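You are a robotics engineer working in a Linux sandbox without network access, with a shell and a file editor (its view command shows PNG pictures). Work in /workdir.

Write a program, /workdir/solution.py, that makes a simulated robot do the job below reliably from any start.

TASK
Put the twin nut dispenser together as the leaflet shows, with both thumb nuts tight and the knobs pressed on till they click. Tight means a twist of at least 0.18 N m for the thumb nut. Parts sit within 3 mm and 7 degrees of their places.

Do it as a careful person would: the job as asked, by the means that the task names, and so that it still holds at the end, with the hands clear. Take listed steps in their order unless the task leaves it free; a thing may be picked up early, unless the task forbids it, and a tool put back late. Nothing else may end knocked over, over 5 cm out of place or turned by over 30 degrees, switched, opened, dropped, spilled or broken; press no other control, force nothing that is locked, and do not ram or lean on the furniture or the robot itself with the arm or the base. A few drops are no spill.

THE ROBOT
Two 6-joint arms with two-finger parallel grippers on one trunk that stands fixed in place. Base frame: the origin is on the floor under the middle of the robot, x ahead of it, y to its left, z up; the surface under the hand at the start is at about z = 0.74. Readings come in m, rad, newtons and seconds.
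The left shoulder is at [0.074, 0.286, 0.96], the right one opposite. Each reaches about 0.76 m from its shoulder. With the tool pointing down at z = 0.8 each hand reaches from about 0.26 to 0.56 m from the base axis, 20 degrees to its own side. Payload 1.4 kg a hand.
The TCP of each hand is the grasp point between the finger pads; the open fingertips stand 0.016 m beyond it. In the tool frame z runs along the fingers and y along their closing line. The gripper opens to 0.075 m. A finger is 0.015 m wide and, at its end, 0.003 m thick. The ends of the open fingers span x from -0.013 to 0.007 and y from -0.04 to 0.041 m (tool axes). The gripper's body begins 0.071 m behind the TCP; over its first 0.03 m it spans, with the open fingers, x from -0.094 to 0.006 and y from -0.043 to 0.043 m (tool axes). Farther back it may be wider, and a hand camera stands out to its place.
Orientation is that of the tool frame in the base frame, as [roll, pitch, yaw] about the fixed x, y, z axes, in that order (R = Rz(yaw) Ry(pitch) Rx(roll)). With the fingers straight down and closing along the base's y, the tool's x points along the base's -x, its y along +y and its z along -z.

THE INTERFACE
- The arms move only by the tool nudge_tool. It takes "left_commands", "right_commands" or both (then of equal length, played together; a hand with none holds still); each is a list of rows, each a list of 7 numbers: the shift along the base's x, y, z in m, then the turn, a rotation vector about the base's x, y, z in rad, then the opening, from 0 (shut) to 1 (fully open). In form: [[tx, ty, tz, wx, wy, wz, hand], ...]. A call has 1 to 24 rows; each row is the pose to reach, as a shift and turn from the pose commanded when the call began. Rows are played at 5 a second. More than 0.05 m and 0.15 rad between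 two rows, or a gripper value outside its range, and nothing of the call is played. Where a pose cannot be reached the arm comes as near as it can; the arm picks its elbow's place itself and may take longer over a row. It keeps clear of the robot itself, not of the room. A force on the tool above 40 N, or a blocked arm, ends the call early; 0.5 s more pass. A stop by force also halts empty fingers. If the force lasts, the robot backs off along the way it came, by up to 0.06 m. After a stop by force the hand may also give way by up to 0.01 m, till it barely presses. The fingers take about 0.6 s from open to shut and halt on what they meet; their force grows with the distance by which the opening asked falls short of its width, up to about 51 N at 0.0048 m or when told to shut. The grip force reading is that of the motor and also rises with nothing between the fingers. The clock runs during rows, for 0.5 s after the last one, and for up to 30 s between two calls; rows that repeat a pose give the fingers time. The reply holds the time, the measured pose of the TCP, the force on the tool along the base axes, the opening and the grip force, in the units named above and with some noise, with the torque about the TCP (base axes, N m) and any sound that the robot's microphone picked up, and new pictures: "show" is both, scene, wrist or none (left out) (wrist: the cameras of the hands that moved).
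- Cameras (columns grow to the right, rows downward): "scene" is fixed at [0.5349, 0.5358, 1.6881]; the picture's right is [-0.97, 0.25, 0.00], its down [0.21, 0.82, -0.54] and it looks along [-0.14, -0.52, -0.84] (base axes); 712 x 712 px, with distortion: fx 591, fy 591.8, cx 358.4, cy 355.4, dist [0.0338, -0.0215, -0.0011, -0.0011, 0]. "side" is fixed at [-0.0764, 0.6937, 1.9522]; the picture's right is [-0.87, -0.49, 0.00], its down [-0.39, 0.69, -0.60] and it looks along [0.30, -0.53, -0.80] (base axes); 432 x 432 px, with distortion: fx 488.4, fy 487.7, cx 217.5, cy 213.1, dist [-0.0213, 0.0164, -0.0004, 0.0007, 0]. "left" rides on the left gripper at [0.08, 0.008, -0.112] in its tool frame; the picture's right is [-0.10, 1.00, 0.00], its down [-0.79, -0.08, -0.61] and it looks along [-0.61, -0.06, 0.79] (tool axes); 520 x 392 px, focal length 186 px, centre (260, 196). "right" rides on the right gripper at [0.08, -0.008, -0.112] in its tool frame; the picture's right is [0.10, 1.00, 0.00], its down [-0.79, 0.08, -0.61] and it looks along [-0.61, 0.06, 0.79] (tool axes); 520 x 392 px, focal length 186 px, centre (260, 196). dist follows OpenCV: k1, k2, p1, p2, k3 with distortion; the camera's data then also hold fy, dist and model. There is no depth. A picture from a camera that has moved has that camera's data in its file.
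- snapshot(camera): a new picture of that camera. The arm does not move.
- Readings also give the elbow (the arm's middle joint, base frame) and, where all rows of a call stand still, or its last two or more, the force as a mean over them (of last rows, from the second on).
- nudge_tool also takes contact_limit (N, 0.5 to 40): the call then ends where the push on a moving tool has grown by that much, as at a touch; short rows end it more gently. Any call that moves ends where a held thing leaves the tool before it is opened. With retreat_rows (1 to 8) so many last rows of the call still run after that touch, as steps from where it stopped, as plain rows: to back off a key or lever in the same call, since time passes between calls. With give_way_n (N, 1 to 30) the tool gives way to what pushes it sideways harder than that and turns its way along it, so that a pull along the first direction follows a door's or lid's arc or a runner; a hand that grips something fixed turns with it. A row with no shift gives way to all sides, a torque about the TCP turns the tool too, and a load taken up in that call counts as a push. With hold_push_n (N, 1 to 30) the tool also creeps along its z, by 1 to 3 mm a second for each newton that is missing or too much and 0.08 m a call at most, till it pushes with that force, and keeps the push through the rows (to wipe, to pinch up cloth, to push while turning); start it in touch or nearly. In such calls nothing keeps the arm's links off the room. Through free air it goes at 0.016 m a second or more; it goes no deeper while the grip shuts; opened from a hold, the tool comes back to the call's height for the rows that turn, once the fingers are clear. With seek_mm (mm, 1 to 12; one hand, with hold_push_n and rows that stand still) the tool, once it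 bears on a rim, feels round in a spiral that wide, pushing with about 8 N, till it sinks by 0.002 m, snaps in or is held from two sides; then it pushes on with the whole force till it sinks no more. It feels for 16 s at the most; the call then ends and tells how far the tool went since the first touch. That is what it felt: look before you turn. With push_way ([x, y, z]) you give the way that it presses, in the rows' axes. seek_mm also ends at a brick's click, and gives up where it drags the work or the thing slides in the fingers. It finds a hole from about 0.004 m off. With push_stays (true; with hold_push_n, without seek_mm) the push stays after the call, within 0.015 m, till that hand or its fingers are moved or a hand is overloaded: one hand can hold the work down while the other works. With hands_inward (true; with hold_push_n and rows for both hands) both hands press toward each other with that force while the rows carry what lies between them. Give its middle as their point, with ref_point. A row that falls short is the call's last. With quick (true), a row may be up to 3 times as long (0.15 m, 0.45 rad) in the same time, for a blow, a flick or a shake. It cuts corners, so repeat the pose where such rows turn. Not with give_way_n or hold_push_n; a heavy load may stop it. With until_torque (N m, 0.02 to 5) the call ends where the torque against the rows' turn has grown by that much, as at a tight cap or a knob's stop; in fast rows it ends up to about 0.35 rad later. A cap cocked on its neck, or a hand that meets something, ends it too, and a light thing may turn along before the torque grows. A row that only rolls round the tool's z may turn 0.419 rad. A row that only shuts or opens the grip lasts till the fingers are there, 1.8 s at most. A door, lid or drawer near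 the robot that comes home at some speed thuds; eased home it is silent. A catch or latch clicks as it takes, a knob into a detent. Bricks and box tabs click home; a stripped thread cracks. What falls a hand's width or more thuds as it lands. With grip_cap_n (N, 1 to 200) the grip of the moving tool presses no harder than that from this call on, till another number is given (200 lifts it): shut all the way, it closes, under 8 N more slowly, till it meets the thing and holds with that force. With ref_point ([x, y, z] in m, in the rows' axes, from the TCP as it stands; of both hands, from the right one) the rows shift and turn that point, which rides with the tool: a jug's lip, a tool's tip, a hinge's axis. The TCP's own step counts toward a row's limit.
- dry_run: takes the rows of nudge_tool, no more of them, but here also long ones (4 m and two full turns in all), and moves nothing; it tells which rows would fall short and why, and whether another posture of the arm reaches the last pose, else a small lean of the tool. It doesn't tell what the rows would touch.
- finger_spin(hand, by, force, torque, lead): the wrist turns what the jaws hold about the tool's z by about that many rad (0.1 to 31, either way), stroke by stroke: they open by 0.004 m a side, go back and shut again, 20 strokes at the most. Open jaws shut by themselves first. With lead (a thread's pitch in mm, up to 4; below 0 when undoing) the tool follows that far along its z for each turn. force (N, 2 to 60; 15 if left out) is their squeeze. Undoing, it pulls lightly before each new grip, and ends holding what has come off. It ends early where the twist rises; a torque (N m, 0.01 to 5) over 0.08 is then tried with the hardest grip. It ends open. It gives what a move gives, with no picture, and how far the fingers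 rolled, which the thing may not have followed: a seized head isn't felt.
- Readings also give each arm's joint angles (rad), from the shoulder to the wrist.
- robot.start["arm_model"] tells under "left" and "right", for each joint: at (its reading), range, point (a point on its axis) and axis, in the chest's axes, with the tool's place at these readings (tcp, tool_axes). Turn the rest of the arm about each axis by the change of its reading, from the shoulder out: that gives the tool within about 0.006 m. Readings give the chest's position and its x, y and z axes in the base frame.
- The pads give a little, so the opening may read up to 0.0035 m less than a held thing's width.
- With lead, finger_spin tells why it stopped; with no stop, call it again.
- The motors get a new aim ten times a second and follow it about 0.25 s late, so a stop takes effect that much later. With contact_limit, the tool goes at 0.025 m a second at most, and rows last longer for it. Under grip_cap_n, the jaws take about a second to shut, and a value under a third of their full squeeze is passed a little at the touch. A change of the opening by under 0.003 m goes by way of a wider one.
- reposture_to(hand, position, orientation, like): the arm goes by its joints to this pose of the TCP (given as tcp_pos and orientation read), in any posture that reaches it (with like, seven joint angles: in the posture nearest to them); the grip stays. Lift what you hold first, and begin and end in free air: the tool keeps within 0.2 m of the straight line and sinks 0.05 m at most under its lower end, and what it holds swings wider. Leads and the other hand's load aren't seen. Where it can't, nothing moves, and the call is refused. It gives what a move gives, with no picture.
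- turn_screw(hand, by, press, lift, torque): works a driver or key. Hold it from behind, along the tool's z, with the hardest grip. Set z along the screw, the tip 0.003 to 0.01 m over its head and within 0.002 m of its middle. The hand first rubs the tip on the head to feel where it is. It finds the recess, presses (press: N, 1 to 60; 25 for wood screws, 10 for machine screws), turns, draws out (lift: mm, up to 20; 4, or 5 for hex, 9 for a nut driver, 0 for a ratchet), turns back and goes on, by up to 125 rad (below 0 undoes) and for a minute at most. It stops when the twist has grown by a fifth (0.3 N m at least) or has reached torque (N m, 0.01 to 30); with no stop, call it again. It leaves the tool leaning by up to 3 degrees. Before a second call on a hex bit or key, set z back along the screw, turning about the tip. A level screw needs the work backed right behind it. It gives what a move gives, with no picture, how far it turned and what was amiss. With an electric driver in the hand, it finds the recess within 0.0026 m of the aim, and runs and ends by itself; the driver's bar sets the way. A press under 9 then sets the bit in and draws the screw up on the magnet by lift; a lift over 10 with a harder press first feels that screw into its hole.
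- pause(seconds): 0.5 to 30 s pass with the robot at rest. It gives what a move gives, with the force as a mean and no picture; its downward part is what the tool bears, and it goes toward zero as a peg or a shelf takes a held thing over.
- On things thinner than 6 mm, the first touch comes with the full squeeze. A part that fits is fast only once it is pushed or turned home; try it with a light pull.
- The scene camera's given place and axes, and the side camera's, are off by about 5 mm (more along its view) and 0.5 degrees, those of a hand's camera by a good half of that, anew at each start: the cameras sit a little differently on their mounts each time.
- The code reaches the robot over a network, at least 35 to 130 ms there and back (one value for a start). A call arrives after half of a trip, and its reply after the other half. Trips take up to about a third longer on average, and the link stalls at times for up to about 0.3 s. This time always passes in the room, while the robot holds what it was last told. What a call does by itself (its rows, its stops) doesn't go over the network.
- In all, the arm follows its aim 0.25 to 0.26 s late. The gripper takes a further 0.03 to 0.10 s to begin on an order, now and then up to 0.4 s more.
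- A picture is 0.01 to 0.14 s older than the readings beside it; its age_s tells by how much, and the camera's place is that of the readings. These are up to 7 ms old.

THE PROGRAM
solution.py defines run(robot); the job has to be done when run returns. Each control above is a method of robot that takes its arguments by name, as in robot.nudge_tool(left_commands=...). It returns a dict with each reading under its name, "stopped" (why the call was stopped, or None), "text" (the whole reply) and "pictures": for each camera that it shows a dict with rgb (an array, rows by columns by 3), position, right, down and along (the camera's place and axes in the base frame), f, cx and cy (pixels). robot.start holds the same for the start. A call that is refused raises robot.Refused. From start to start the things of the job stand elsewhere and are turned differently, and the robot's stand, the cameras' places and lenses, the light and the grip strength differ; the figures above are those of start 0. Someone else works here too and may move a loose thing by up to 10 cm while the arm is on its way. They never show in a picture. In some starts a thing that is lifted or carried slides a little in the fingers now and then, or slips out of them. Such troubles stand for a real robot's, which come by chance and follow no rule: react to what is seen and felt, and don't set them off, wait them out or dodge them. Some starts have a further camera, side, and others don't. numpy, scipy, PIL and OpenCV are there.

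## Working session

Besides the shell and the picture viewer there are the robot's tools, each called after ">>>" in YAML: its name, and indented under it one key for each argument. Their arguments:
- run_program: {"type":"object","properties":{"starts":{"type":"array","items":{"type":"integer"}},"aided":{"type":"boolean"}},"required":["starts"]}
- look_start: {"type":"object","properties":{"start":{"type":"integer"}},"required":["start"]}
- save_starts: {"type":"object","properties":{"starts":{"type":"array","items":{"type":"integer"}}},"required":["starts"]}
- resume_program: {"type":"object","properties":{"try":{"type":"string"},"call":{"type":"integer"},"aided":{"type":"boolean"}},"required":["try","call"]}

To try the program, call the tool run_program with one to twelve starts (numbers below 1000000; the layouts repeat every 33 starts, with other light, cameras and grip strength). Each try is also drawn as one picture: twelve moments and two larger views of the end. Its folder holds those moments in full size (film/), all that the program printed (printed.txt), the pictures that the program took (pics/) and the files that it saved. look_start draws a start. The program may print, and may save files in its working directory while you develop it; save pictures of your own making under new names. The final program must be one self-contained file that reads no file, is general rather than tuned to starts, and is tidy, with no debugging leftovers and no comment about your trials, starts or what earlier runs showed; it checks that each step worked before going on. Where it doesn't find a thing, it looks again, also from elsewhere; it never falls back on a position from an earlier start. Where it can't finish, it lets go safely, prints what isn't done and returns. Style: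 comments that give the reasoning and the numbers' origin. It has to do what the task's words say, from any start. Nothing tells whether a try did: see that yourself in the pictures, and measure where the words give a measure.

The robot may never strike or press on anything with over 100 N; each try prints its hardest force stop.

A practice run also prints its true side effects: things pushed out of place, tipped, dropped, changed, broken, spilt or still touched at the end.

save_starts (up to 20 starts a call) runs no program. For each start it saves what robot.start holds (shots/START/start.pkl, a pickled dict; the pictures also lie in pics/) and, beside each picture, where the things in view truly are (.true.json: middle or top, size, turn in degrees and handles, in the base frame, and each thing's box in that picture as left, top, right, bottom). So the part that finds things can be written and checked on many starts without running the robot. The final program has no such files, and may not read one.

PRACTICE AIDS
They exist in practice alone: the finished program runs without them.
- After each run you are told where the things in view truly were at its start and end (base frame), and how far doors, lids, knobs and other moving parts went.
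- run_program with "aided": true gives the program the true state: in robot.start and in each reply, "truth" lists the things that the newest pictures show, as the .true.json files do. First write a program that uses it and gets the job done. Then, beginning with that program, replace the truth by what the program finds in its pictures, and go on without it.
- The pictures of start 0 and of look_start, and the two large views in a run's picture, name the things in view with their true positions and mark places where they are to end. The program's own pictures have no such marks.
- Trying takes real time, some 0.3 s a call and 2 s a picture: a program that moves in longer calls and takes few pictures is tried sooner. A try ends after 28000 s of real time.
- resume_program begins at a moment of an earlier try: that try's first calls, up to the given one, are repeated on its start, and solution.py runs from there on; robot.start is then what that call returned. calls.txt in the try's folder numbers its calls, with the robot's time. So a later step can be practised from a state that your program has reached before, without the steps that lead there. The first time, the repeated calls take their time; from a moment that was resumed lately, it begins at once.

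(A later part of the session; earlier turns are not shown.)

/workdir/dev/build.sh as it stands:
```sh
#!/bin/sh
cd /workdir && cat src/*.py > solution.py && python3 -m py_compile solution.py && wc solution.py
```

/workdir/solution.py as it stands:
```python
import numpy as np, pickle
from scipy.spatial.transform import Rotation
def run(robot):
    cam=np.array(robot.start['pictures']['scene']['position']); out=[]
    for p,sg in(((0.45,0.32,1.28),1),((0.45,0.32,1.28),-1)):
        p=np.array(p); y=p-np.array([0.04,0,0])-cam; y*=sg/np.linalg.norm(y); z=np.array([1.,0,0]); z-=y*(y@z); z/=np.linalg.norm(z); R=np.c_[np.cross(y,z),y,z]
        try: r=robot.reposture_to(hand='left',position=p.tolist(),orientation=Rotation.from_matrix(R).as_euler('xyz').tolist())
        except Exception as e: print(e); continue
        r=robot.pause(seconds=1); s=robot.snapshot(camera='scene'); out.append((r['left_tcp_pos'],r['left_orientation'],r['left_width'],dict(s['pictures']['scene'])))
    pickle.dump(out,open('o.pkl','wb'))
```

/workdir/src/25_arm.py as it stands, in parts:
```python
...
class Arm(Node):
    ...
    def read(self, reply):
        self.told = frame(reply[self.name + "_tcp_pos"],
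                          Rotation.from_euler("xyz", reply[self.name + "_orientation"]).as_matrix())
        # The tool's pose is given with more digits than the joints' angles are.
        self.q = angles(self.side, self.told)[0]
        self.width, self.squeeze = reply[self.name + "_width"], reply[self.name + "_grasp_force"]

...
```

```bash
cd /workdir; grep -h "^survey" runs/03[3-9]*/log.txt runs/03[3-9]*/*/log.txt 2>/dev/null | python3 -c "
import sys,re,collections
D=collections.defaultdict(list)
n=0
for l in sys.stdin:
    n+=1
    for k,v in re.findall(r'(\w+):(\d+)',l): D[k].append(int(v))
print(n)
for k,v in D.items(): print(k,sorted(v)[:14])
"; ls runs | tail -20 | tr '\n' ' '; cat dev/t_first.py | head -40
```

```text
35
stan [82, 86, 95, 96, 96, 96, 96, 97, 97, 97, 97, 97, 97, 97]
leaf [66, 67, 69, 71, 77, 77, 79, 80, 83, 84, 88, 88, 89, 89]
plat [72, 93, 93, 94, 94, 95, 95, 95, 96, 96, 96, 96, 96, 96]
lid [87, 89, 89, 91, 93, 94, 94, 95, 95, 95, 95, 95, 95, 95]
hous [81, 85, 87, 88, 89, 89, 90, 90, 92, 92, 93, 94, 94, 94]
whee [86, 86, 86, 87, 88, 89, 89, 89, 90, 90, 90, 90, 91, 91]
hopp [74, 75, 77, 78, 78, 79, 80, 80, 81, 81, 81, 81, 81, 82]
rack [64, 74, 78, 80, 80, 83, 83, 84, 85, 85, 86, 86, 86, 87]
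cup [0, 80, 82, 83, 84, 87, 87, 87, 88, 89, 89, 90, 90, 90]
knob [75, 86, 88, 91, 92, 93, 94, 95, 95, 95, 96, 96, 96, 96]
nut [60, 63, 79, 87, 87, 92, 93, 94, 96, 96, 96, 96, 96, 96]
037_start180 037_start183 037_start184 037_start185 037_start194 037_start195 037_start197 039_start200 039_start201 039_start202 039_start206 039_start207 039_start208 039_start211 039_start212 039_start215 039_start216 039_start217 039_start231 040_start0 from t_survey import *
for st in sys.argv[1:]:
    st=int(st); S=load(st); w=World(S); t0=time.time()
    for c in 'scene','side':
        if c in S['pictures']: v,seen=w.absorb(c,S['pictures'][c]); w.discover(v,.55)
    for c in 'left','right': v,seen=w.absorb(c,S['pictures'][c],fingers=True)
    W=[np.log((x[0]+8)/(x[2]+8)) for x in w.woods.values()]
    print(st,' '.join('%.2f'%x for x in W),w.table[0].round(2),*audit(w,st),flush=True)
```

```bash
cd /workdir/dev; nproc; (timeout 560 python3 mock.py 18 0 2 4 6 8 10 12 14 16 20 22 24 26 28 30 32 > /tmp/ma.txt 2>&1 &) ; timeout 570 python3 mock.py 7 1 3 5 9 11 13 15 17 19 21 23 25 27 29 31 > /tmp/mb.txt 2>&1; cat /tmp/ma.txt /tmp/mb.txt | awk '{printf "%s %s %s t%s c%s | ", $1,$2,$3,$5,$7; for(i=10;i<=NF;i++) if ($i ~ /^tic|^hop|\[|\]|^RAKE/) printf "%s ", $i; print ""}' | cut -c1-200
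```

```text
2
18 DONE 17 t748 c390 | [] RAKEF hop.l12 D,[0.049,0.049,0.000]> RAKET RAKEF hop.l6 D,[0.056,-0.043,0.000]> RAKET hop.l24 hop.r30 tic.r48 tic.r48 
0 DONE 17 t710 c367 | [] hop.r30 hop.l42 tic.r48 tic.r48 
2 DONE 17 t754 c402 | [] hop.l42 hop.r36 tic.r48 tic.r48 
4 DONE 17 t805 c428 | [] hop.l42 hop.r48 tic.r48 tic.l48 tic.r48 
6 DONE 17 t871 c457 | [] hop.l42 hop.r42> hop.l48 tic.r48 tic.l48 tic.r48 
8 DONE 17 t796 c422 | [] hop.r48 hop.l48 tic.r48 tic.r48 
10 DONE 17 t687 c362 | [] hop.r30 hop.l36 tic.r48 tic.r48 
12 DONE 17 t819 c435 | [] hop.r66 D,[-0.088,-0.212,0.000]> RAKET hop.l48 hop.r18> hop.r48 tic.r48 tic.r48 
14 DONE 17 t728 c386 | [] hop.r24 hop.l48 tic.r48 tic.r48 
16 DONE 17 t756 c388 | [] hop.r30 hop.l48 tic.r48 tic.r48 
20 DONE 17 t726 c381 | [] hop.l42 hop.r48 tic.r60 tic.r48 
22 DONE 17 t787 c412 | [] hop.l48 hop.r48> hop.r42 tic.r54 tic.r54 
24 DONE 17 t697 c359 | [] hop.r36 hop.l36 tic.r48 tic.r48 
26 DONE 17 t728 c367 | [] hop.l42 hop.r54 tic.r48 tic.r48 
28 DONE 17 t741 c393 | [] hop.l30 hop.r18> hop.l42 tic.r48 tic.r48 
30 DONE 17 t880 c475 | [] hop.r66 D,[-0.119,-0.016,0.000]> RAKET hop.r24 hop.l30 tic.r48 tic.r48 
7 DONE 17 t770 c402 | [] hop.r36 D,[0.009,0.069,0.000]> RAKET hop.l12> hop.r30 hop.r48 tic.r60 tic.r48 
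1 DONE 17 t807 c416 | [] hop.l48 hop.r60> hop.r48 tic.r60 tic.r48 
3 DONE 17 t686 c360 | [] hop.l36 hop.r30 tic.r48 tic.r48 
5 DONE 17 t668 c349 | [] hop.l30 hop.r48 tic.r48 tic.r48 
9 DONE 17 t697 c362 | [] hop.l36 hop.r36 tic.r48 tic.r48 
11 DONE 17 t729 c381 | [] hop.r48 D,[-0.043,-0.056,0.000]> RAKET hop.l36 hop.r42 tic.r48 tic.r48 
13 DONE 17 t724 c379 | [] hop.r48 D,[-0.027,-0.065,0.000]> RAKET hop.l30 hop.r48 tic.r48 tic.r48 
15 DONE 17 t805 c423 | [] hop.l48 hop.r42> hop.l42 tic.r54 tic.l48 tic.r54 
17 DONE 17 t827 c427 | [] hop.l18 hop.r48 tic.r48 tic.r48 
19 DONE 17 t812 c437 | [] hop.l66 D,[-0.049,-0.049,0.000]> RAKET hop.l60 D,[-0.069,-0.009,0.000]> RAKET hop.l30 hop.l36 tic.l60 tic.l48 
21 DONE 17 t694 c362 | [] hop.r42 hop.l48 tic.r60 tic.r54 
23 DONE 17 t680 c355 | [] hop.r30 hop.l48 tic.r48 tic.r48 
25 DONE 17 t762 c407 | [] hop.r30 hop.l36 tic.r48 tic.r48 
27 DONE 17 t681 c366 | [] hop.r42 hop.l48 tic.r48 tic.r48 
29 DONE 17 t676 c359 | [] hop.l48 hop.l66> hop.l18 tic.l48 tic.l48 
```

```bash
cd /workdir/dev; (timeout 200 python3 mock.py 32 > /tmp/ma.txt 2>&1 &) ; timeout 200 python3 mock.py 31 > /tmp/mb.txt 2>&1; sleep 5; cut -c1-60 /tmp/ma.txt /tmp/mb.txt; cd /workdir; mkdir -p snap/041; cp src/*.py snap/041/; dev/build.sh; cp solution.py snap/solution_041.py; python3 -c "import ast;ast.parse(open('solution.py').read())"; printf "import sys, os; os.environ['SRC']='/workdir/snap/041'; sys.path.insert(0,'/workdir/dev')\nfrom ex import *\ndef run(robot): main(robot)\n" > solution.py
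```

```text
32 DONE 17 t 734 calls 373 cpu 27  [] cup.l24 cup.l24 pla.l3
31 DONE 17 t 687 calls 363 cpu 29  [] cup.r18 cup.l24 pla.r2
  2652  18380 140869 solution.py
```

>>> run_program:
  starts: [249,264,265,269,270,271,275,276,251,252,253,260]
  aided: true

```text
start 249: the program ran to its end; ended at 1190 s after 517 calls; force stops 0; side effects: none; picture: runs/041_start249/film.png
truly, at the start (base frame, m): dispenser stand middle [0.425, 0.01, 0.795], turned -68.0 degrees; bridge plate middle [0.267, 0.012, 0.745], turned -89.0 degrees; catch cup middle [0.234, 0.325, 0.761], turned 132.0 degrees; wheel housing middle [0.271, 0.234, 0.771], turned -39.0 degrees; paddle wheel middle [0.352, 0.338, 0.758], turned -101.0 degrees; hopper middle [0.502, 0.395, 0.794], turned -81.0 degrees; red hopper lid middle [0.471, 0.259, 0.754], turned -56.0 degrees; red price ticket middle [0.498, -0.352, 0.769], turned -115.0 degrees; catch cup middle [0.23, -0.213, 0.761], turned -131.0 degrees; wheel housing middle [0.227, -0.328, 0.771], turned 50.0 degrees; paddle wheel middle [0.399, -0.215, 0.758], turned -55.0 degrees; hopper middle [0.436, -0.46, 0.794], turned 171.0 degrees; green hopper lid middle [0.316, -0.445, 0.754], turned -38.0 degrees; green price ticket middle [0.535, -0.274, 0.769], turned -115.0 degrees; thumb nut middle [0.199, 0.172, 0.748], turned 115.0 degrees; wheel knob middle [0.434, 0.41, 0.749], turned -169.0 degrees
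truly, at the end (base frame, m): dispenser stand middle [0.425, 0.01, 0.795], turned -68.0 degrees; bridge plate middle [0.437, 0.014, 0.833], turned 112.0 degrees; catch cup middle [0.417, 0.059, 0.777], turned 94.0 degrees; wheel housing middle [0.418, 0.059, 0.846], turned -68.0 degrees; paddle wheel middle [0.412, 0.056, 0.864], turned -68.0 degrees; hopper middle [0.418, 0.059, 0.924], turned -69.0 degrees; red hopper lid middle [0.418, 0.059, 0.984], turned -69.0 degrees; red price ticket middle [0.365, 0.037, 0.777], turned -68.0 degrees; catch cup middle [0.456, -0.03, 0.777], turned 131.0 degrees; wheel housing middle [0.455, -0.031, 0.846], turned 112.0 degrees; paddle wheel middle [0.447, -0.033, 0.864], turned -69.0 degrees; hopper middle [0.455, -0.031, 0.924], turned -67.0 degrees; green hopper lid middle [0.456, -0.031, 0.984], turned -67.0 degrees; green price ticket middle [0.401, -0.052, 0.777], turned -67.0 degrees; thumb nut middle [0.481, -0.095, 0.846], turned 38.0 degrees; wheel knob middle [0.418, -0.045, 0.864], turned 111.0 degrees
DONE | placed 17 | t 1189 wall 1874 cpu 170 MB 245 | []

start 264: the program ran to its end; ended at 1159 s after 509 calls; force stops 0; side effects: none; picture: runs/041_start264/film.png
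truly, at the start (base frame, m): dispenser stand middle [0.503, -0.05, 0.795], turned -90.0 degrees; bridge plate middle [0.352, 0.053, 0.745], turned -76.0 degrees; catch cup middle [0.571, 0.201, 0.761], turned 22.0 degrees; wheel housing middle [0.323, 0.237, 0.771], turned -164.0 degrees; paddle wheel middle [0.468, 0.261, 0.758], turned -100.0 degrees; hopper middle [0.578, 0.295, 0.794], turned 157.0 degrees; red hopper lid middle [0.43, 0.375, 0.754], turned 30.0 degrees; red price ticket middle [0.574, -0.439, 0.769], turned -95.0 degrees; catch cup middle [0.272, -0.442, 0.761], turned -170.0 degrees; wheel housing middle [0.458, -0.24, 0.771], turned 22.0 degrees; paddle wheel middle [0.485, -0.34, 0.758], turned -117.0 degrees; hopper middle [0.421, -0.564, 0.794], turned 69.0 degrees; green hopper lid middle [0.396, -0.452, 0.754], turned 27.0 degrees; green price ticket middle [0.581, -0.353, 0.769], turned -95.0 degrees; thumb nut middle [0.343, 0.319, 0.748], turned -62.0 degrees; wheel knob middle [0.605, 0.097, 0.749], turned 66.0 degrees
truly, at the end (base frame, m): dispenser stand middle [0.504, -0.05, 0.795], turned -90.0 degrees; bridge plate middle [0.514, -0.05, 0.833], turned -90.0 degrees; catch cup middle [0.517, -0.003, 0.777], turned -83.0 degrees; wheel housing middle [0.514, -0.001, 0.846], turned -90.0 degrees; paddle wheel middle [0.505, -0.001, 0.864], turned -91.0 degrees; hopper middle [0.514, -0.001, 0.924], turned 89.0 degrees; red hopper lid middle [0.515, -0.002, 0.984], turned 89.0 degrees; red price ticket middle [0.459, -0.002, 0.777], turned -90.0 degrees; catch cup middle [0.515, -0.096, 0.777], turned -66.0 degrees; wheel housing middle [0.514, -0.098, 0.846], turned -90.0 degrees; paddle wheel middle [0.508, -0.098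, 0.864], turned -90.0 degrees; hopper middle [0.514, -0.098, 0.924], turned 90.0 degrees; green hopper lid middle [0.514, -0.098, 0.984], turned 90.0 degrees; green price ticket middle [0.458, -0.098, 0.777], turned -91.0 degrees; thumb nut middle [0.516, 0.068, 0.846], turned -138.0 degrees; wheel knob middle [0.473, -0.001, 0.864], turned -91.0 degrees
DONE | placed 17 | t 1157 wall 1719 cpu 158 MB 273 | ['214 stopped in row 9 (right hand): the held thing left the tool;', '244 something has been moved', '278 stopped in row 7 (right hand): the held thing left the tool;']

start 265: the program ran to its end; ended at 892 s after 399 calls; force stops 0; side effects: none; picture: runs/041_start265/film.png
truly, at the start (base frame, m): dispenser stand middle [0.583, 0.019, 0.795], turned -105.0 degrees; bridge plate middle [0.44, -0.1, 0.745], turned -91.0 degrees; catch cup middle [0.43, 0.138, 0.761], turned -121.0 degrees; wheel housing middle [0.37, 0.317, 0.771], turned -73.0 degrees; paddle wheel middle [0.451, 0.231, 0.758], turned -97.0 degrees; hopper middle [0.626, 0.341, 0.794], turned -161.0 degrees; red hopper lid middle [0.503, 0.368, 0.754], turned -168.0 degrees; red price ticket middle [0.602, -0.286, 0.769], turned -87.0 degrees; catch cup middle [0.365, -0.475, 0.761], turned 72.0 degrees; wheel housing middle [0.439, -0.278, 0.771], turned -88.0 degrees; paddle wheel middle [0.52, -0.33, 0.758], turned -82.0 degrees; hopper middle [0.708, -0.267, 0.794], turned 139.0 degrees; green hopper lid middle [0.557, -0.428, 0.754], turned 111.0 degrees; green price ticket middle [0.597, -0.2, 0.769], turned -87.0 degrees; thumb nut middle [0.371, -0.042, 0.748], turned 158.0 degrees; wheel knob middle [0.561, 0.252, 0.749], turned -178.0 degrees
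truly, at the end (base frame, m): dispenser stand middle [0.583, 0.019, 0.795], turned -105.0 degrees; bridge plate middle [0.595, 0.016, 0.833], turned -105.0 degrees; catch cup middle [0.607, 0.061, 0.777], turned -106.0 degrees; wheel housing middle [0.607, 0.062, 0.846], turned -105.0 degrees; paddle wheel middle [0.599, 0.064, 0.864], turned -105.0 degrees; hopper middle [0.607, 0.063, 0.924], turned -106.0 degrees; red hopper lid middle [0.503, 0.368, 0.754], turned -168.0 degrees; red price ticket middle [0.602, -0.286, 0.769], turned -87.0 degrees; catch cup middle [0.582, -0.03, 0.777], turned 148.0 degrees; wheel housing middle [0.582, -0.03, 0.846], turned -104.0 degrees; paddle wheel middle [0.574, -0.029, 0.864], turned -103.0 degrees; hopper middle [0.708, -0.267, 0.794], turned 139.0 degrees; green hopper lid middle [0.557, -0.428, 0.754], turned 111.0 degrees; green price ticket middle [0.597, -0.2, 0.769], turned -87.0 degrees; thumb nut middle [0.625, 0.129, 0.846], turned 155.0 degrees; wheel knob middle [0.544, -0.021, 0.864], turned -103.0 degrees
FAILED no grip takes the hopper to its place | placed 12 | t 892 wall 1347 cpu 95 MB 319 | ['269 something has been moved', '397 no grip takes the hopper to its place', '397 no grip takes the hopper to its place', '397 no grip takes the hopper to its place', '397 no grip takes the hopper to its place', '397 no grip takes the hopper to its place', '397 no grip takes the hopper to its place', '397 no grip takes the hopper to its place', '397 no grip takes the hopper to its place', '397 no grip takes the hopper to its place', '397 no grip takes the hopper to its place']

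start 269: the program ran to its end; ended at 979 s after 456 calls; force stops 0; side effects: none; picture: runs/041_start269/film.png
truly, at the start (base frame, m): dispenser stand middle [0.484, -0.001, 0.795], turned -94.0 degrees; bridge plate middle [0.357, -0.022, 0.745], turned -91.0 degrees; catch cup middle [0.456, 0.341, 0.761], turned -114.0 degrees; wheel housing middle [0.571, 0.192, 0.771], turned 122.0 degrees; paddle wheel middle [0.475, 0.241, 0.758], turned -95.0 degrees; hopper middle [0.301, 0.169, 0.794], turned 89.0 degrees; red hopper lid middle [0.481, 0.48, 0.754], turned 98.0 degrees; red price ticket middle [0.69, -0.351, 0.769], turned -76.0 degrees; catch cup middle [0.365, -0.2, 0.761], turned -90.0 degrees; wheel housing middle [0.377, -0.277, 0.771], turned -73.0 degrees; paddle wheel middle [0.466, -0.218, 0.758], turned -81.0 degrees; hopper middle [0.49, -0.368, 0.794], turned 1.0 degrees; green hopper lid middle [0.377, -0.406, 0.754], turned 59.0 degrees; green price ticket middle [0.669, -0.268, 0.769], turned -76.0 degrees; thumb nut middle [0.608, 0.033, 0.748], turned -29.0 degrees; wheel knob middle [0.392, 0.465, 0.749], turned 138.0 degrees
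truly, at the end (base frame, m): dispenser stand middle [0.484, -0.001, 0.795], turned -94.0 degrees; bridge plate middle [0.495, -0.001, 0.833], turned -94.0 degrees; catch cup middle [0.5, 0.045, 0.777], turned -147.0 degrees; wheel housing middle [0.498, 0.047, 0.846], turned 88.0 degrees; paddle wheel middle [0.489, 0.048, 0.864], turned -92.0 degrees; hopper middle [0.491, -0.049, 0.924], turned 88.0 degrees; red hopper lid middle [0.54, 0.183, 0.755], turned 87.0 degrees; red price ticket middle [0.69, -0.351, 0.769], turned -76.0 degrees; catch cup middle [0.492, -0.049, 0.777], turned -123.0 degrees; wheel housing middle [0.492, -0.049, 0.846], turned -92.0 degrees; paddle wheel middle [0.483, -0.049, 0.864], turned -93.0 degrees; hopper middle [0.498, 0.047, 0.924], turned 87.0 degrees; green hopper lid middle [0.49, -0.048, 0.984], turned 88.0 degrees; green price ticket middle [0.669, -0.268, 0.769], turned -76.0 degrees; thumb nut middle [0.503, 0.116, 0.846], turned -100.0 degrees; wheel knob middle [0.451, -0.047, 0.864], turned -93.0 degrees
FAILED something has been moved | placed 14 | t 979 wall 1474 cpu 129 MB 275 | ['68 something has been moved', '392 stopped in row 18 (left hand): the held thing left the tool;', '401 something has been moved', '405 the fingers missed the red lid', '410 something has been moved', '411 something has been moved', '415 the fingers missed the red lid', '419 something has been moved', '430 the fingers missed the red lid', '438 something has been moved', '454 something has been moved']

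start 270: the program ran to its end; ended at 1140 s after 512 calls; force stops 0; side effects: none; picture: runs/041_start270/film.png
truly, at the start (base frame, m): dispenser stand middle [0.554, 0.15, 0.795], turned -90.0 degrees; bridge plate middle [0.418, 0.031, 0.745], turned -91.0 degrees; catch cup middle [0.608, 0.387, 0.761], turned 127.0 degrees; wheel housing middle [0.432, 0.55, 0.771], turned 3.0 degrees; paddle wheel middle [0.436, 0.314, 0.758], turned -63.0 degrees; hopper middle [0.613, 0.54, 0.794], turned -45.0 degrees; red hopper lid middle [0.377, 0.631, 0.754], turned 0.0 degrees; red price ticket middle [0.671, -0.214, 0.769], turned -93.0 degrees; catch cup middle [0.376, -0.221, 0.761], turned -74.0 degrees; wheel housing middle [0.57, -0.24, 0.771], turned -165.0 degrees; paddle wheel middle [0.518, -0.112, 0.758], turned -56.0 degrees; hopper middle [0.663, -0.319, 0.794], turned -107.0 degrees; green hopper lid middle [0.485, -0.363, 0.754], turned -75.0 degrees; green price ticket middle [0.675, -0.128, 0.769], turned -93.0 degrees; thumb nut middle [0.514, 0.377, 0.748], turned -102.0 degrees; wheel knob middle [0.653, 0.129, 0.749], turned 17.0 degrees
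truly, at the end (base frame, m): dispenser stand middle [0.553, 0.15, 0.795], turned -90.0 degrees; bridge plate middle [0.564, 0.151, 0.833], turned -90.0 degrees; catch cup middle [0.566, 0.198, 0.777], turned 112.0 degrees; wheel housing middle [0.565, 0.198, 0.846], turned -90.0 degrees; paddle wheel middle [0.556, 0.198, 0.864], turned -91.0 degrees; hopper middle [0.565, 0.197, 0.924], turned -90.0 degrees; red hopper lid middle [0.566, 0.198, 0.984], turned -90.0 degrees; red price ticket middle [0.508, 0.197, 0.777], turned -90.0 degrees; catch cup middle [0.566, 0.101, 0.777], turned -27.0 degrees; wheel housing middle [0.565, 0.103, 0.846], turned -89.0 degrees; paddle wheel middle [0.557, 0.103, 0.864], turned -89.0 degrees; hopper middle [0.565, 0.102, 0.924], turned -89.0 degrees; green hopper lid middle [0.566, 0.101, 0.984], turned -89.0 degrees; green price ticket middle [0.508, 0.102, 0.777], turned -90.0 degrees; thumb nut middle [0.565, 0.268, 0.846], turned -144.0 degrees; wheel knob middle [0.525, 0.102, 0.864], turned 91.0 degrees
DONE | placed 17 | t 1139 wall 1643 cpu 130 MB 268 | ['34 something has been moved']

start 271: the program ran to its end; ended at 926 s after 417 calls; force stops 0; side effects: none; picture: runs/041_start271/film.png
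truly, at the start (base frame, m): dispenser stand middle [0.407, -0.341, 0.795], turned -90.0 degrees; bridge plate middle [0.285, -0.3, 0.745], turned -94.0 degrees; catch cup middle [0.306, 0.144, 0.761], turned 80.0 degrees; wheel housing middle [0.211, -0.235, 0.771], turned 90.0 degrees; paddle wheel middle [0.414, 0.002, 0.758], turned -55.0 degrees; hopper middle [0.531, -0.009, 0.794], turned -50.0 degrees; red hopper lid middle [0.244, 0.039, 0.754], turned -63.0 degrees; red price ticket middle [0.497, -0.615, 0.769], turned -85.0 degrees; catch cup middle [0.295, -0.547, 0.761], turned 16.0 degrees; wheel housing middle [0.235, -0.642, 0.771], turned 169.0 degrees; paddle wheel middle [0.384, -0.524, 0.758], turned -85.0 degrees; hopper middle [0.313, -0.805, 0.794], turned -157.0 degrees; green hopper lid middle [0.486, -0.743, 0.754], turned -27.0 degrees; green price ticket middle [0.489, -0.529, 0.769], turned -85.0 degrees; thumb nut middle [0.265, -0.125, 0.748], turned -157.0 degrees; wheel knob middle [0.197, -0.122, 0.749], turned 167.0 degrees
truly, at the end (base frame, m): dispenser stand middle [0.407, -0.341, 0.795], turned -90.0 degrees; bridge plate middle [0.418, -0.34, 0.833], turned -90.0 degrees; catch cup middle [0.418, -0.39, 0.777], turned 4.0 degrees; wheel housing middle [0.418, -0.292, 0.846], turned 90.0 degrees; paddle wheel middle [0.411, -0.292, 0.864], turned -91.0 degrees; hopper middle [0.419, -0.387, 0.924], turned -90.0 degrees; red hopper lid middle [0.418, -0.292, 0.984], turned -89.0 degrees; red price ticket middle [0.362, -0.292, 0.777], turned -90.0 degrees; catch cup middle [0.419, -0.293, 0.777], turned 61.0 degrees; wheel housing middle [0.419, -0.388, 0.846], turned -90.0 degrees; paddle wheel middle [0.412, -0.388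, 0.864], turned -90.0 degrees; hopper middle [0.418, -0.292, 0.924], turned -89.0 degrees; green hopper lid middle [0.42, -0.388, 0.984], turned -90.0 degrees; green price ticket middle [0.362, -0.389, 0.777], turned -90.0 degrees; thumb nut middle [0.419, -0.459, 0.846], turned 92.0 degrees; wheel knob middle [0.379, -0.291, 0.864], turned 89.0 degrees
DONE | placed 17 | t 925 wall 1510 cpu 132 MB 253 | []

start 275: the program ran to its end; ended at 950 s after 439 calls; force stops 0; side effects: none; picture: runs/041_start275/film.png
truly, at the start (base frame, m): dispenser stand middle [0.501, 0.061, 0.795], turned -94.0 degrees; bridge plate middle [0.353, 0.011, 0.745], turned 93.0 degrees; catch cup middle [0.54, 0.282, 0.761], turned -50.0 degrees; wheel housing middle [0.326, 0.336, 0.771], turned 11.0 degrees; paddle wheel middle [0.444, 0.411, 0.758], turned -91.0 degrees; hopper middle [0.551, 0.599, 0.794], turned -44.0 degrees; red hopper lid middle [0.332, 0.522, 0.754], turned -72.0 degrees; red price ticket middle [0.6, -0.215, 0.769], turned -73.0 degrees; catch cup middle [0.377, -0.38, 0.761], turned 77.0 degrees; wheel housing middle [0.643, -0.397, 0.771], turned -43.0 degrees; paddle wheel middle [0.436, -0.177, 0.758], turned -61.0 degrees; hopper middle [0.479, -0.313, 0.794], turned -69.0 degrees; green hopper lid middle [0.705, -0.26, 0.754], turned 144.0 degrees; green price ticket middle [0.574, -0.133, 0.769], turned -73.0 degrees; thumb nut middle [0.575, 0.504, 0.748], turned -26.0 degrees; wheel knob middle [0.537, 0.38, 0.749], turned 109.0 degrees
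truly, at the end (base frame, m): dispenser stand middle [0.501, 0.061, 0.795], turned -94.0 degrees; bridge plate middle [0.512, 0.06, 0.833], turned 86.0 degrees; catch cup middle [0.518, 0.108, 0.777], turned -69.0 degrees; wheel housing middle [0.516, 0.108, 0.846], turned 86.0 degrees; paddle wheel middle [0.507, 0.109, 0.864], turned -93.0 degrees; hopper middle [0.516, 0.108, 0.924], turned -94.0 degrees; red hopper lid middle [0.517, 0.108, 0.984], turned -94.0 degrees; red price ticket middle [0.459, 0.113, 0.777], turned -94.0 degrees; catch cup middle [0.51, 0.013, 0.777], turned 132.0 degrees; wheel housing middle [0.509, 0.012, 0.846], turned -95.0 degrees; paddle wheel middle [0.5, 0.013, 0.864], turned -96.0 degrees; hopper middle [0.51, 0.013, 0.924], turned -95.0 degrees; green hopper lid middle [0.51, 0.012, 0.984], turned 85.0 degrees; green price ticket middle [0.452, 0.017, 0.777], turned -94.0 degrees; thumb nut middle [0.504, -0.057, 0.846], turned -161.0 degrees; wheel knob middle [0.469, 0.016, 0.864], turned -96.0 degrees
DONE | placed 17 | t 948 wall 1433 cpu 107 MB 244 | []

start 276: the program ran to its end; ended at 1198 s after 600 calls; force stops 0; side effects: none; picture: runs/041_start276/film.png
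truly, at the start (base frame, m): dispenser stand middle [0.572, 0.05, 0.795], turned -81.0 degrees; bridge plate middle [0.436, 0.027, 0.745], turned -87.0 degrees; catch cup middle [0.349, 0.121, 0.761], turned -69.0 degrees; wheel housing middle [0.675, 0.36, 0.771], turned -18.0 degrees; paddle wheel middle [0.388, 0.276, 0.758], turned -89.0 degrees; hopper middle [0.616, 0.537, 0.794], turned 178.0 degrees; red hopper lid middle [0.402, 0.481, 0.754], turned 74.0 degrees; red price ticket middle [0.678, -0.327, 0.769], turned -97.0 degrees; catch cup middle [0.424, -0.227, 0.761], turned 132.0 degrees; wheel housing middle [0.509, -0.163, 0.771], turned -105.0 degrees; paddle wheel middle [0.541, -0.246, 0.758], turned -90.0 degrees; hopper middle [0.553, -0.342, 0.794], turned -113.0 degrees; green hopper lid middle [0.417, -0.368, 0.754], turned -19.0 degrees; green price ticket middle [0.688, -0.242, 0.769], turned -97.0 degrees; thumb nut middle [0.485, 0.384, 0.748], turned 20.0 degrees; wheel knob middle [0.584, 0.337, 0.749], turned -155.0 degrees
truly, at the end (base frame, m): dispenser stand middle [0.573, 0.05, 0.795], turned -81.0 degrees; bridge plate middle [0.584, 0.052, 0.833], turned -81.0 degrees; catch cup middle [0.574, 0.1, 0.777], turned -86.0 degrees; wheel housing middle [0.576, 0.1, 0.846], turned -81.0 degrees; paddle wheel middle [0.567, 0.099, 0.864], turned -81.0 degrees; hopper middle [0.576, 0.1, 0.924], turned 98.0 degrees; red hopper lid middle [0.577, 0.099, 0.984], turned 98.0 degrees; red price ticket middle [0.52, 0.09, 0.777], turned -81.0 degrees; catch cup middle [0.591, 0.005, 0.777], turned 126.0 degrees; wheel housing middle [0.592, 0.005, 0.846], turned -79.0 degrees; paddle wheel middle [0.583, 0.004, 0.864], turned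 -79.0 degrees; hopper middle [0.592, 0.006, 0.924], turned -79.0 degrees; green hopper lid middle [0.592, 0.006, 0.984], turned -78.0 degrees; green price ticket middle [0.533, -0.005, 0.777], turned -81.0 degrees; thumb nut middle [0.565, 0.168, 0.846], turned -40.0 degrees; wheel knob middle [0.536, 0.094, 0.864], turned 99.0 degrees
DONE | placed 17 | t 1197 wall 1871 cpu 126 MB 266 | ['43 something has been moved']

start 251: the program ran to its end; ended at 1031 s after 483 calls; force stops 0; side effects: none; picture: runs/041_start251/film.png
truly, at the start (base frame, m): dispenser stand middle [0.474, 0.181, 0.795], turned 111.0 degrees; bridge plate middle [0.289, 0.15, 0.745], turned -106.0 degrees; catch cup middle [0.342, 0.384, 0.761], turned -58.0 degrees; wheel housing middle [0.277, 0.468, 0.771], turned -95.0 degrees; paddle wheel middle [0.435, 0.386, 0.758], turned -87.0 degrees; hopper middle [0.632, 0.458, 0.794], turned 56.0 degrees; red hopper lid middle [0.285, 0.581, 0.754], turned 37.0 degrees; red price ticket middle [0.566, -0.207, 0.769], turned -89.0 degrees; catch cup middle [0.466, -0.021, 0.761], turned 96.0 degrees; wheel housing middle [0.358, -0.209, 0.771], turned 164.0 degrees; paddle wheel middle [0.417, -0.14, 0.758], turned -90.0 degrees; hopper middle [0.473, -0.235, 0.794], turned 90.0 degrees; green hopper lid middle [0.438, -0.35, 0.754], turned 129.0 degrees; green price ticket middle [0.563, -0.122, 0.769], turned -89.0 degrees; thumb nut middle [0.404, 0.598, 0.748], turned 73.0 degrees; wheel knob middle [0.48, 0.508, 0.749], turned 124.0 degrees
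truly, at the end (base frame, m): dispenser stand middle [0.408, 0.175, 0.795], turned -92.0 degrees; bridge plate middle [0.42, 0.174, 0.833], turned 88.0 degrees; catch cup middle [0.418, 0.126, 0.777], turned 74.0 degrees; wheel housing middle [0.418, 0.125, 0.846], turned -93.0 degrees; paddle wheel middle [0.409, 0.126, 0.864], turned -92.0 degrees; hopper middle [0.422, 0.221, 0.924], turned 88.0 degrees; red hopper lid middle [0.422, 0.222, 0.984], turned -92.0 degrees; red price ticket middle [0.365, 0.225, 0.777], turned -92.0 degrees; catch cup middle [0.421, 0.221, 0.777], turned -86.0 degrees; wheel housing middle [0.422, 0.221, 0.846], turned -92.0 degrees; paddle wheel middle [0.413, 0.222, 0.864], turned -91.0 degrees; hopper middle [0.419, 0.125, 0.924], turned 87.0 degrees; green hopper lid middle [0.419, 0.124, 0.984], turned -93.0 degrees; green price ticket middle [0.361, 0.129, 0.777], turned -92.0 degrees; thumb nut middle [0.415, 0.057, 0.846], turned 121.0 degrees; wheel knob middle [0.378, 0.127, 0.864], turned 88.0 degrees
DONE | placed 17 | t 1030 wall 1615 cpu 126 MB 251 | []

start 252: the program ran to its end; ended at 1054 s after 480 calls; force stops 0; side effects: none; picture: runs/041_start252/film.png
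truly, at the start (base frame, m): dispenser stand middle [0.511, -0.088, 0.795], turned -89.0 degrees; bridge plate middle [0.35, -0.033, 0.745], turned -95.0 degrees; catch cup middle [0.358, 0.159, 0.761], turned 39.0 degrees; wheel housing middle [0.583, 0.433, 0.771], turned 94.0 degrees; paddle wheel middle [0.422, 0.274, 0.758], turned -61.0 degrees; hopper middle [0.608, 0.332, 0.794], turned 126.0 degrees; red hopper lid middle [0.41, 0.375, 0.754], turned 149.0 degrees; red price ticket middle [0.712, -0.383, 0.769], turned -91.0 degrees; catch cup middle [0.342, -0.246, 0.761], turned -33.0 degrees; wheel housing middle [0.365, -0.356, 0.771], turned -100.0 degrees; paddle wheel middle [0.503, -0.345, 0.758], turned -52.0 degrees; hopper middle [0.623, -0.392, 0.794], turned -40.0 degrees; green hopper lid middle [0.302, -0.454, 0.754], turned 99.0 degrees; green price ticket middle [0.714, -0.297, 0.769], turned -91.0 degrees; thumb nut middle [0.581, 0.164, 0.748], turned 82.0 degrees; wheel knob middle [0.49, 0.125, 0.749], turned -6.0 degrees
truly, at the end (base frame, m): dispenser stand middle [0.511, -0.088, 0.795], turned -89.0 degrees; bridge plate middle [0.522, -0.088, 0.833], turned -89.0 degrees; catch cup middle [0.522, -0.038, 0.777], turned 9.0 degrees; wheel housing middle [0.522, -0.04, 0.846], turned 91.0 degrees; paddle wheel middle [0.513, -0.04, 0.864], turned -88.0 degrees; hopper middle [0.522, -0.04, 0.924], turned 90.0 degrees; red hopper lid middle [0.522, -0.04, 0.984], turned 90.0 degrees; red price ticket middle [0.465, -0.04, 0.777], turned -90.0 degrees; catch cup middle [0.525, -0.136, 0.777], turned -31.0 degrees; wheel housing middle [0.523, -0.136, 0.846], turned -90.0 degrees; paddle wheel middle [0.514, -0.136, 0.864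], turned -91.0 degrees; hopper middle [0.523, -0.136, 0.924], turned -90.0 degrees; green hopper lid middle [0.523, -0.135, 0.984], turned 90.0 degrees; green price ticket middle [0.467, -0.136, 0.777], turned -90.0 degrees; wheel knob middle [0.483, -0.135, 0.864], turned -91.0 degrees; thumb nut middle [0.524, -0.206, 0.846], turned 6.0 degrees
DONE | placed 17 | t 1053 wall 1603 cpu 114 MB 244 | ['221 stopped in row 7 (right hand): the held thing left the tool;']

start 253: the program ran to its end; ended at 992 s after 474 calls; force stops 0; side effects: none; picture: runs/041_start253/film.png
truly, at the start (base frame, m): dispenser stand middle [0.566, -0.055, 0.795], turned -94.0 degrees; bridge plate middle [0.431, 0.024, 0.745], turned -93.0 degrees; catch cup middle [0.351, 0.115, 0.761], turned -93.0 degrees; wheel housing middle [0.415, 0.227, 0.771], turned -48.0 degrees; paddle wheel middle [0.535, 0.287, 0.758], turned -108.0 degrees; hopper middle [0.734, 0.359, 0.794], turned 110.0 degrees; red hopper lid middle [0.377, 0.364, 0.754], turned 148.0 degrees; red price ticket middle [0.72, -0.344, 0.769], turned -87.0 degrees; catch cup middle [0.372, -0.208, 0.761], turned -67.0 degrees; wheel housing middle [0.505, -0.266, 0.771], turned -85.0 degrees; paddle wheel middle [0.501, -0.386, 0.758], turned -78.0 degrees; hopper middle [0.615, -0.561, 0.794], turned -8.0 degrees; green hopper lid middle [0.405, -0.378, 0.754], turned 109.0 degrees; green price ticket middle [0.715, -0.258, 0.769], turned -87.0 degrees; thumb nut middle [0.623, 0.125, 0.748], turned -84.0 degrees; wheel knob middle [0.496, 0.478, 0.749], turned -113.0 degrees
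truly, at the end (base frame, m): dispenser stand middle [0.566, -0.055, 0.795], turned -94.0 degrees; bridge plate middle [0.578, -0.057, 0.833], turned -94.0 degrees; catch cup middle [0.574, -0.104, 0.777], turned -113.0 degrees; wheel housing middle [0.582, -0.009, 0.846], turned -95.0 degrees; paddle wheel middle [0.574, -0.009, 0.864], turned -95.0 degrees; hopper middle [0.582, -0.009, 0.924], turned 84.0 degrees; red hopper lid middle [0.581, -0.008, 0.984], turned 84.0 degrees; red price ticket middle [0.524, -0.004, 0.777], turned -94.0 degrees; catch cup middle [0.582, -0.007, 0.777], turned -56.0 degrees; wheel housing middle [0.575, -0.105, 0.846], turned -93.0 degrees; paddle wheel middle [0.567, -0.104, 0.864], turned -93.0 degrees; hopper middle [0.575, -0.104, 0.924], turned 87.0 degrees; green hopper lid middle [0.576, -0.103, 0.984], turned 87.0 degrees; green price ticket middle [0.518, -0.1, 0.777], turned -94.0 degrees; wheel knob middle [0.535, -0.102, 0.864], turned 87.0 degrees; thumb nut middle [0.569, -0.173, 0.846], turned -35.0 degrees
DONE | placed 17 | t 991 wall 1487 cpu 114 MB 243 | ['41 something has been moved', '42 the bridge plate lies otherwise than it seemed', '368 stopped in row 8 (right hand): the held thing left the tool;']

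start 260: the program ran to its end; ended at 2533 s after 1349 calls; force stops 0; side effects: none; picture: runs/041_start260/film.png
truly, at the start (base frame, m): dispenser stand middle [0.444, 0.326, 0.795], turned -93.0 degrees; bridge plate middle [0.325, 0.35, 0.745], turned -90.0 degrees; catch cup middle [0.245, 0.285, 0.761], turned -21.0 degrees; wheel housing middle [0.52, 0.587, 0.771], turned -165.0 degrees; paddle wheel middle [0.358, 0.656, 0.758], turned -78.0 degrees; hopper middle [0.513, 0.763, 0.794], turned -114.0 degrees; red hopper lid middle [0.341, 0.788, 0.754], turned 123.0 degrees; red price ticket middle [0.513, -0.018, 0.769], turned -80.0 degrees; catch cup middle [0.497, -0.132, 0.761], turned -5.0 degrees; wheel housing middle [0.313, 0.154, 0.771], turned -27.0 degrees; paddle wheel middle [0.323, 0.06, 0.758], turned -80.0 degrees; hopper middle [0.707, 0.071, 0.794], turned 110.0 degrees; green hopper lid middle [0.314, -0.039, 0.754], turned 128.0 degrees; green price ticket middle [0.498, 0.066, 0.769], turned -80.0 degrees; thumb nut middle [0.304, 0.585, 0.748], turned 63.0 degrees; wheel knob middle [0.44, 0.536, 0.749], turned 64.0 degrees
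truly, at the end (base frame, m): dispenser stand middle [0.445, 0.326, 0.795], turned -93.0 degrees; bridge plate middle [0.456, 0.326, 0.833], turned -93.0 degrees; catch cup middle [0.455, 0.278, 0.777], turned -9.0 degrees; wheel housing middle [0.458, 0.374, 0.846], turned -91.0 degrees; paddle wheel middle [0.446, 0.279, 0.864], turned -94.0 degrees; hopper middle [0.513, 0.763, 0.794], turned -114.0 degrees; red hopper lid middle [0.341, 0.788, 0.754], turned 123.0 degrees; red price ticket middle [0.513, -0.018, 0.769], turned -80.0 degrees; catch cup middle [0.459, 0.374, 0.777], turned 68.0 degrees; wheel housing middle [0.453, 0.278, 0.846], turned 85.0 degrees; paddle wheel middle [0.451, 0.374, 0.864], turned -90.0 degrees; hopper middle [0.707, 0.071, 0.794], turned 110.0 degrees; green hopper lid middle [0.314, -0.039, 0.754], turned 128.0 degrees; green price ticket middle [0.498, 0.066, 0.769], turned -80.0 degrees; thumb nut middle [0.463, 0.443, 0.846], turned 7.0 degrees; wheel knob middle [0.42, 0.374, 0.864], turned -90.0 degrees
FAILED the knob does not go in | placed 10 | t 2533 wall 4119 cpu 243 MB 255 | ['26 something has been moved', '30 something has been moved', '399 the knob does not go in', '513 the knob does not go in', '612 the knob does not go in', '715 the knob does not go in', '812 the knob does not go in', '909 the knob does not go in', '1009 the knob does not go in', '1112 the knob does not go in', '1227 the knob does not go in', '1342 the knob does not go in']
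```

```bash
cd /workdir/runs; grep -n "^==\|pick\|put down\|TROUBLE\|set aside\|rake" 041_start265/log.txt | tail -32 | cut -c1-150; echo; awk '/== red lid/{f=1} f' 041_start269/log.txt | tail -75 | cut -c1-150
```

```text
127:== housing call 288 t 667.5 cpu 59
128:  pick housing right tilt 48 w 58.0 at [0.436 -0.279 0.771] trust 0.93
143:== paddle wheel call 307 t 703.6 cpu 65
144:  pick paddle wheel left tilt 42 w 21.7 at [0.446 0.232 0.758] trust 0.95
156:== paddle wheel call 321 t 734.9 cpu 71
157:  pick paddle wheel right tilt 48 w 21.7 at [0.517 -0.330 0.758] trust 0.97
172:== knob call 340 t 770.8 cpu 76
173:  pick knob right tilt 24 w 28.5 at [0.366 -0.169 0.749] trust 0.98
188:== knob call 357 t 800.8 cpu 82
189:  pick knob left tilt 24 w 28.5 at [0.557 0.253 0.749] trust 1.00
207:== hopper call 380 t 847.5 cpu 88
208:  pick hopper left tilt 48 w 2.5 at [0.621 0.343 0.794] trust 0.84
222:== hopper call 397 t 885.4 cpu 94
223:  TROUBLE 397 no grip takes the hopper to its place
224:== hopper call 397 t 885.4 cpu 94
225:  TROUBLE 397 no grip takes the hopper to its place
226:== hopper call 397 t 885.4 cpu 94
227:  TROUBLE 397 no grip takes the hopper to its place
228:== hopper call 397 t 885.4 cpu 94
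229:  TROUBLE 397 no grip takes the hopper to its place
230:== hopper call 397 t 885.4 cpu 94
231:  TROUBLE 397 no grip takes the hopper to its place
232:== hopper call 397 t 885.4 cpu 94
233:  TROUBLE 397 no grip takes the hopper to its place
234:== hopper call 397 t 885.4 cpu 94
235:  TROUBLE 397 no grip takes the hopper to its place
236:== hopper call 397 t 885.4 cpu 94
237:  TROUBLE 397 no grip takes the hopper to its place
238:== hopper call 397 t 885.4 cpu 94
239:  TROUBLE 397 no grip takes the hopper to its place
240:== hopper call 397 t 885.4 cpu 94
241:  TROUBLE 397 no grip takes the hopper to its place

== red lid call 384 t 802.7 cpu 91
  pick red lid left tilt 42 w 35.2 at [0.467 0.491 0.754] trust 0.99
    386 look lid 1.00  e-t(abs) [-13.5 10.5 -0.1]
    390 look lid 0.98  e-t [-2.4 3.6 0.3] tilt 1
    width 35.8 in hand [1.0 -0.0 -0.5 0.1 0.7 -0.1]
  STOP 391 stopped in row 18 (left hand): the held thing left the tool; the commanded pose is now the measured one
  HEARD 391 thud
  TROUBLE 392 stopped in row 18 (left hand): the held thing left the tool; the commanded pose is now the measured one
    399 regain
== red lid call 399 t 833.3 cpu 93
  inspect [0.497 0.080 0.754] 0.55
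  pick red lid left tilt 48 w 35.2 at [0.569 0.191 0.754] trust 1.00
    401 look lid 0.24  e-t(abs) [-5.2 10.5 -0.2]
  TROUBLE 401 something has been moved
== red lid call 401 t 842.4 cpu 96
  pick red lid left tilt 54 w 13.0 at [0.603 0.210 0.754] trust 0.60
    402 look lid 0.63  
  TROUBLE 405 the fingers missed the red lid
== red lid call 407 t 853.4 cpu 96
  inspect [0.602 0.210 0.754] 0.55
  inspect [0.558 0.191 0.754] 0.55
  pick red lid left tilt 48 w 35.2 at [0.558 0.191 0.754] trust 0.88
    410 look lid 0.22  e-t(abs) [-7.7 9.2 -0.1]
  TROUBLE 410 something has been moved
== red lid call 410 t 864.4 cpu 100
  pick red lid left tilt 30 w 13.0 at [0.596 0.166 0.754] trust 0.61
    411 look lid 0.27  e-t(abs) [30.7 -16.2 -0.1]
  TROUBLE 411 something has been moved
== red lid call 411 t 868.8 cpu 102
  pick red lid left tilt 24 w 13.0 at [0.575 0.174 0.754] trust 0.63
    412 look lid 0.75  e-t(abs) [13.3 -5.3 -0.2]
  TROUBLE 415 the fingers missed the red lid
== red lid call 417 t 879.2 cpu 103
  inspect [0.579 0.177 0.754] 0.55
  pick red lid left tilt 54 w 35.2 at [0.540 0.195 0.754] trust 1.00
    419 look lid 0.24  e-t(abs) [-14.4 12.0 -0.1]
  TROUBLE 419 something has been moved
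== red lid call 419 t 887.7 cpu 106
  inspect [0.540 0.195 0.754] 0.55
  inspect [0.541 0.195 0.754] 0.55
  pick red lid left tilt 54 w 35.2 at [0.541 0.194 0.754] trust 0.88
    422 look lid 0.55  e-t(abs) [1.1 2.9 -0.2]
    425 steer 2 from 5.2 [1.9 3.7 1.1 0.2 0.2 -0.0]
    429 steer 3 from 5.1 [-3.2 2.6 0.9 0.0 -0.3 -0.4]
  TROUBLE 430 the fingers missed the red lid
== red lid call 432 t 912.0 cpu 110
  inspect [0.555 0.186 0.754] 0.55
  inspect [0.526 0.196 0.754] 0.55
  pick red lid left tilt 30 w 35.2 at [0.526 0.196 0.754] trust 0.51
    438 look lid 0.23  e-t(abs) [-14.0 13.3 -1.2]
  TROUBLE 438 something has been moved
== red lid call 438 t 927.8 cpu 115
  inspect [0.526 0.196 0.754] 0.55
  inspect [0.526 0.196 0.754] 0.42
  inspect [0.528 0.217 0.754] 0.55
  pick red lid left tilt 30 w 35.2 at [0.528 0.217 0.754] trust 0.34
    454 look lid 0.19  e-t(abs) [-12.4 34.4 -1.1]
  TROUBLE 454 something has been moved
FAILED something has been moved
  end dispenser stand [-0.0 -11.6 55.0] yaw 0 tilt 0
  end bridge plate [-0.8 -0.6 93.0] yaw 0 tilt 0
  end catch cup [-47.0 1.2 37.0] yaw -53 tilt 0
  end wheel housing [-48.9 -1.0 106.0] yaw -178 tilt 0
  end paddle wheel [-49.2 -10.0 124.0] yaw 2 tilt 90
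  end hopper [47.4 -1.3 184.0] yaw -178 tilt 0
  end red hopper lid [-187.5 31.4 15.0] yaw -179 tilt 143
  end red price ticket [334.8 218.3 29.0] yaw 18 tilt 0
  end catch cup [47.3 -0.3 37.0] yaw -29 tilt 0
  end wheel housing [47.3 -0.3 106.0] yaw 2 tilt 0
  end paddle wheel [48.0 -9.2 124.0] yaw 1 tilt 90
  end hopper [-48.9 -1.0 184.0] yaw -179 tilt 0
  end green hopper lid [46.5 -2.3 244.0] yaw -178 tilt 0
  end green price ticket [253.4 191.6 29.0] yaw 18 tilt 0
  end thumb nut [-118.0 -0.8 106.0] yaw -6 tilt 0
  end wheel knob [48.2 -41.3 124.0] yaw 1 tilt 90
```

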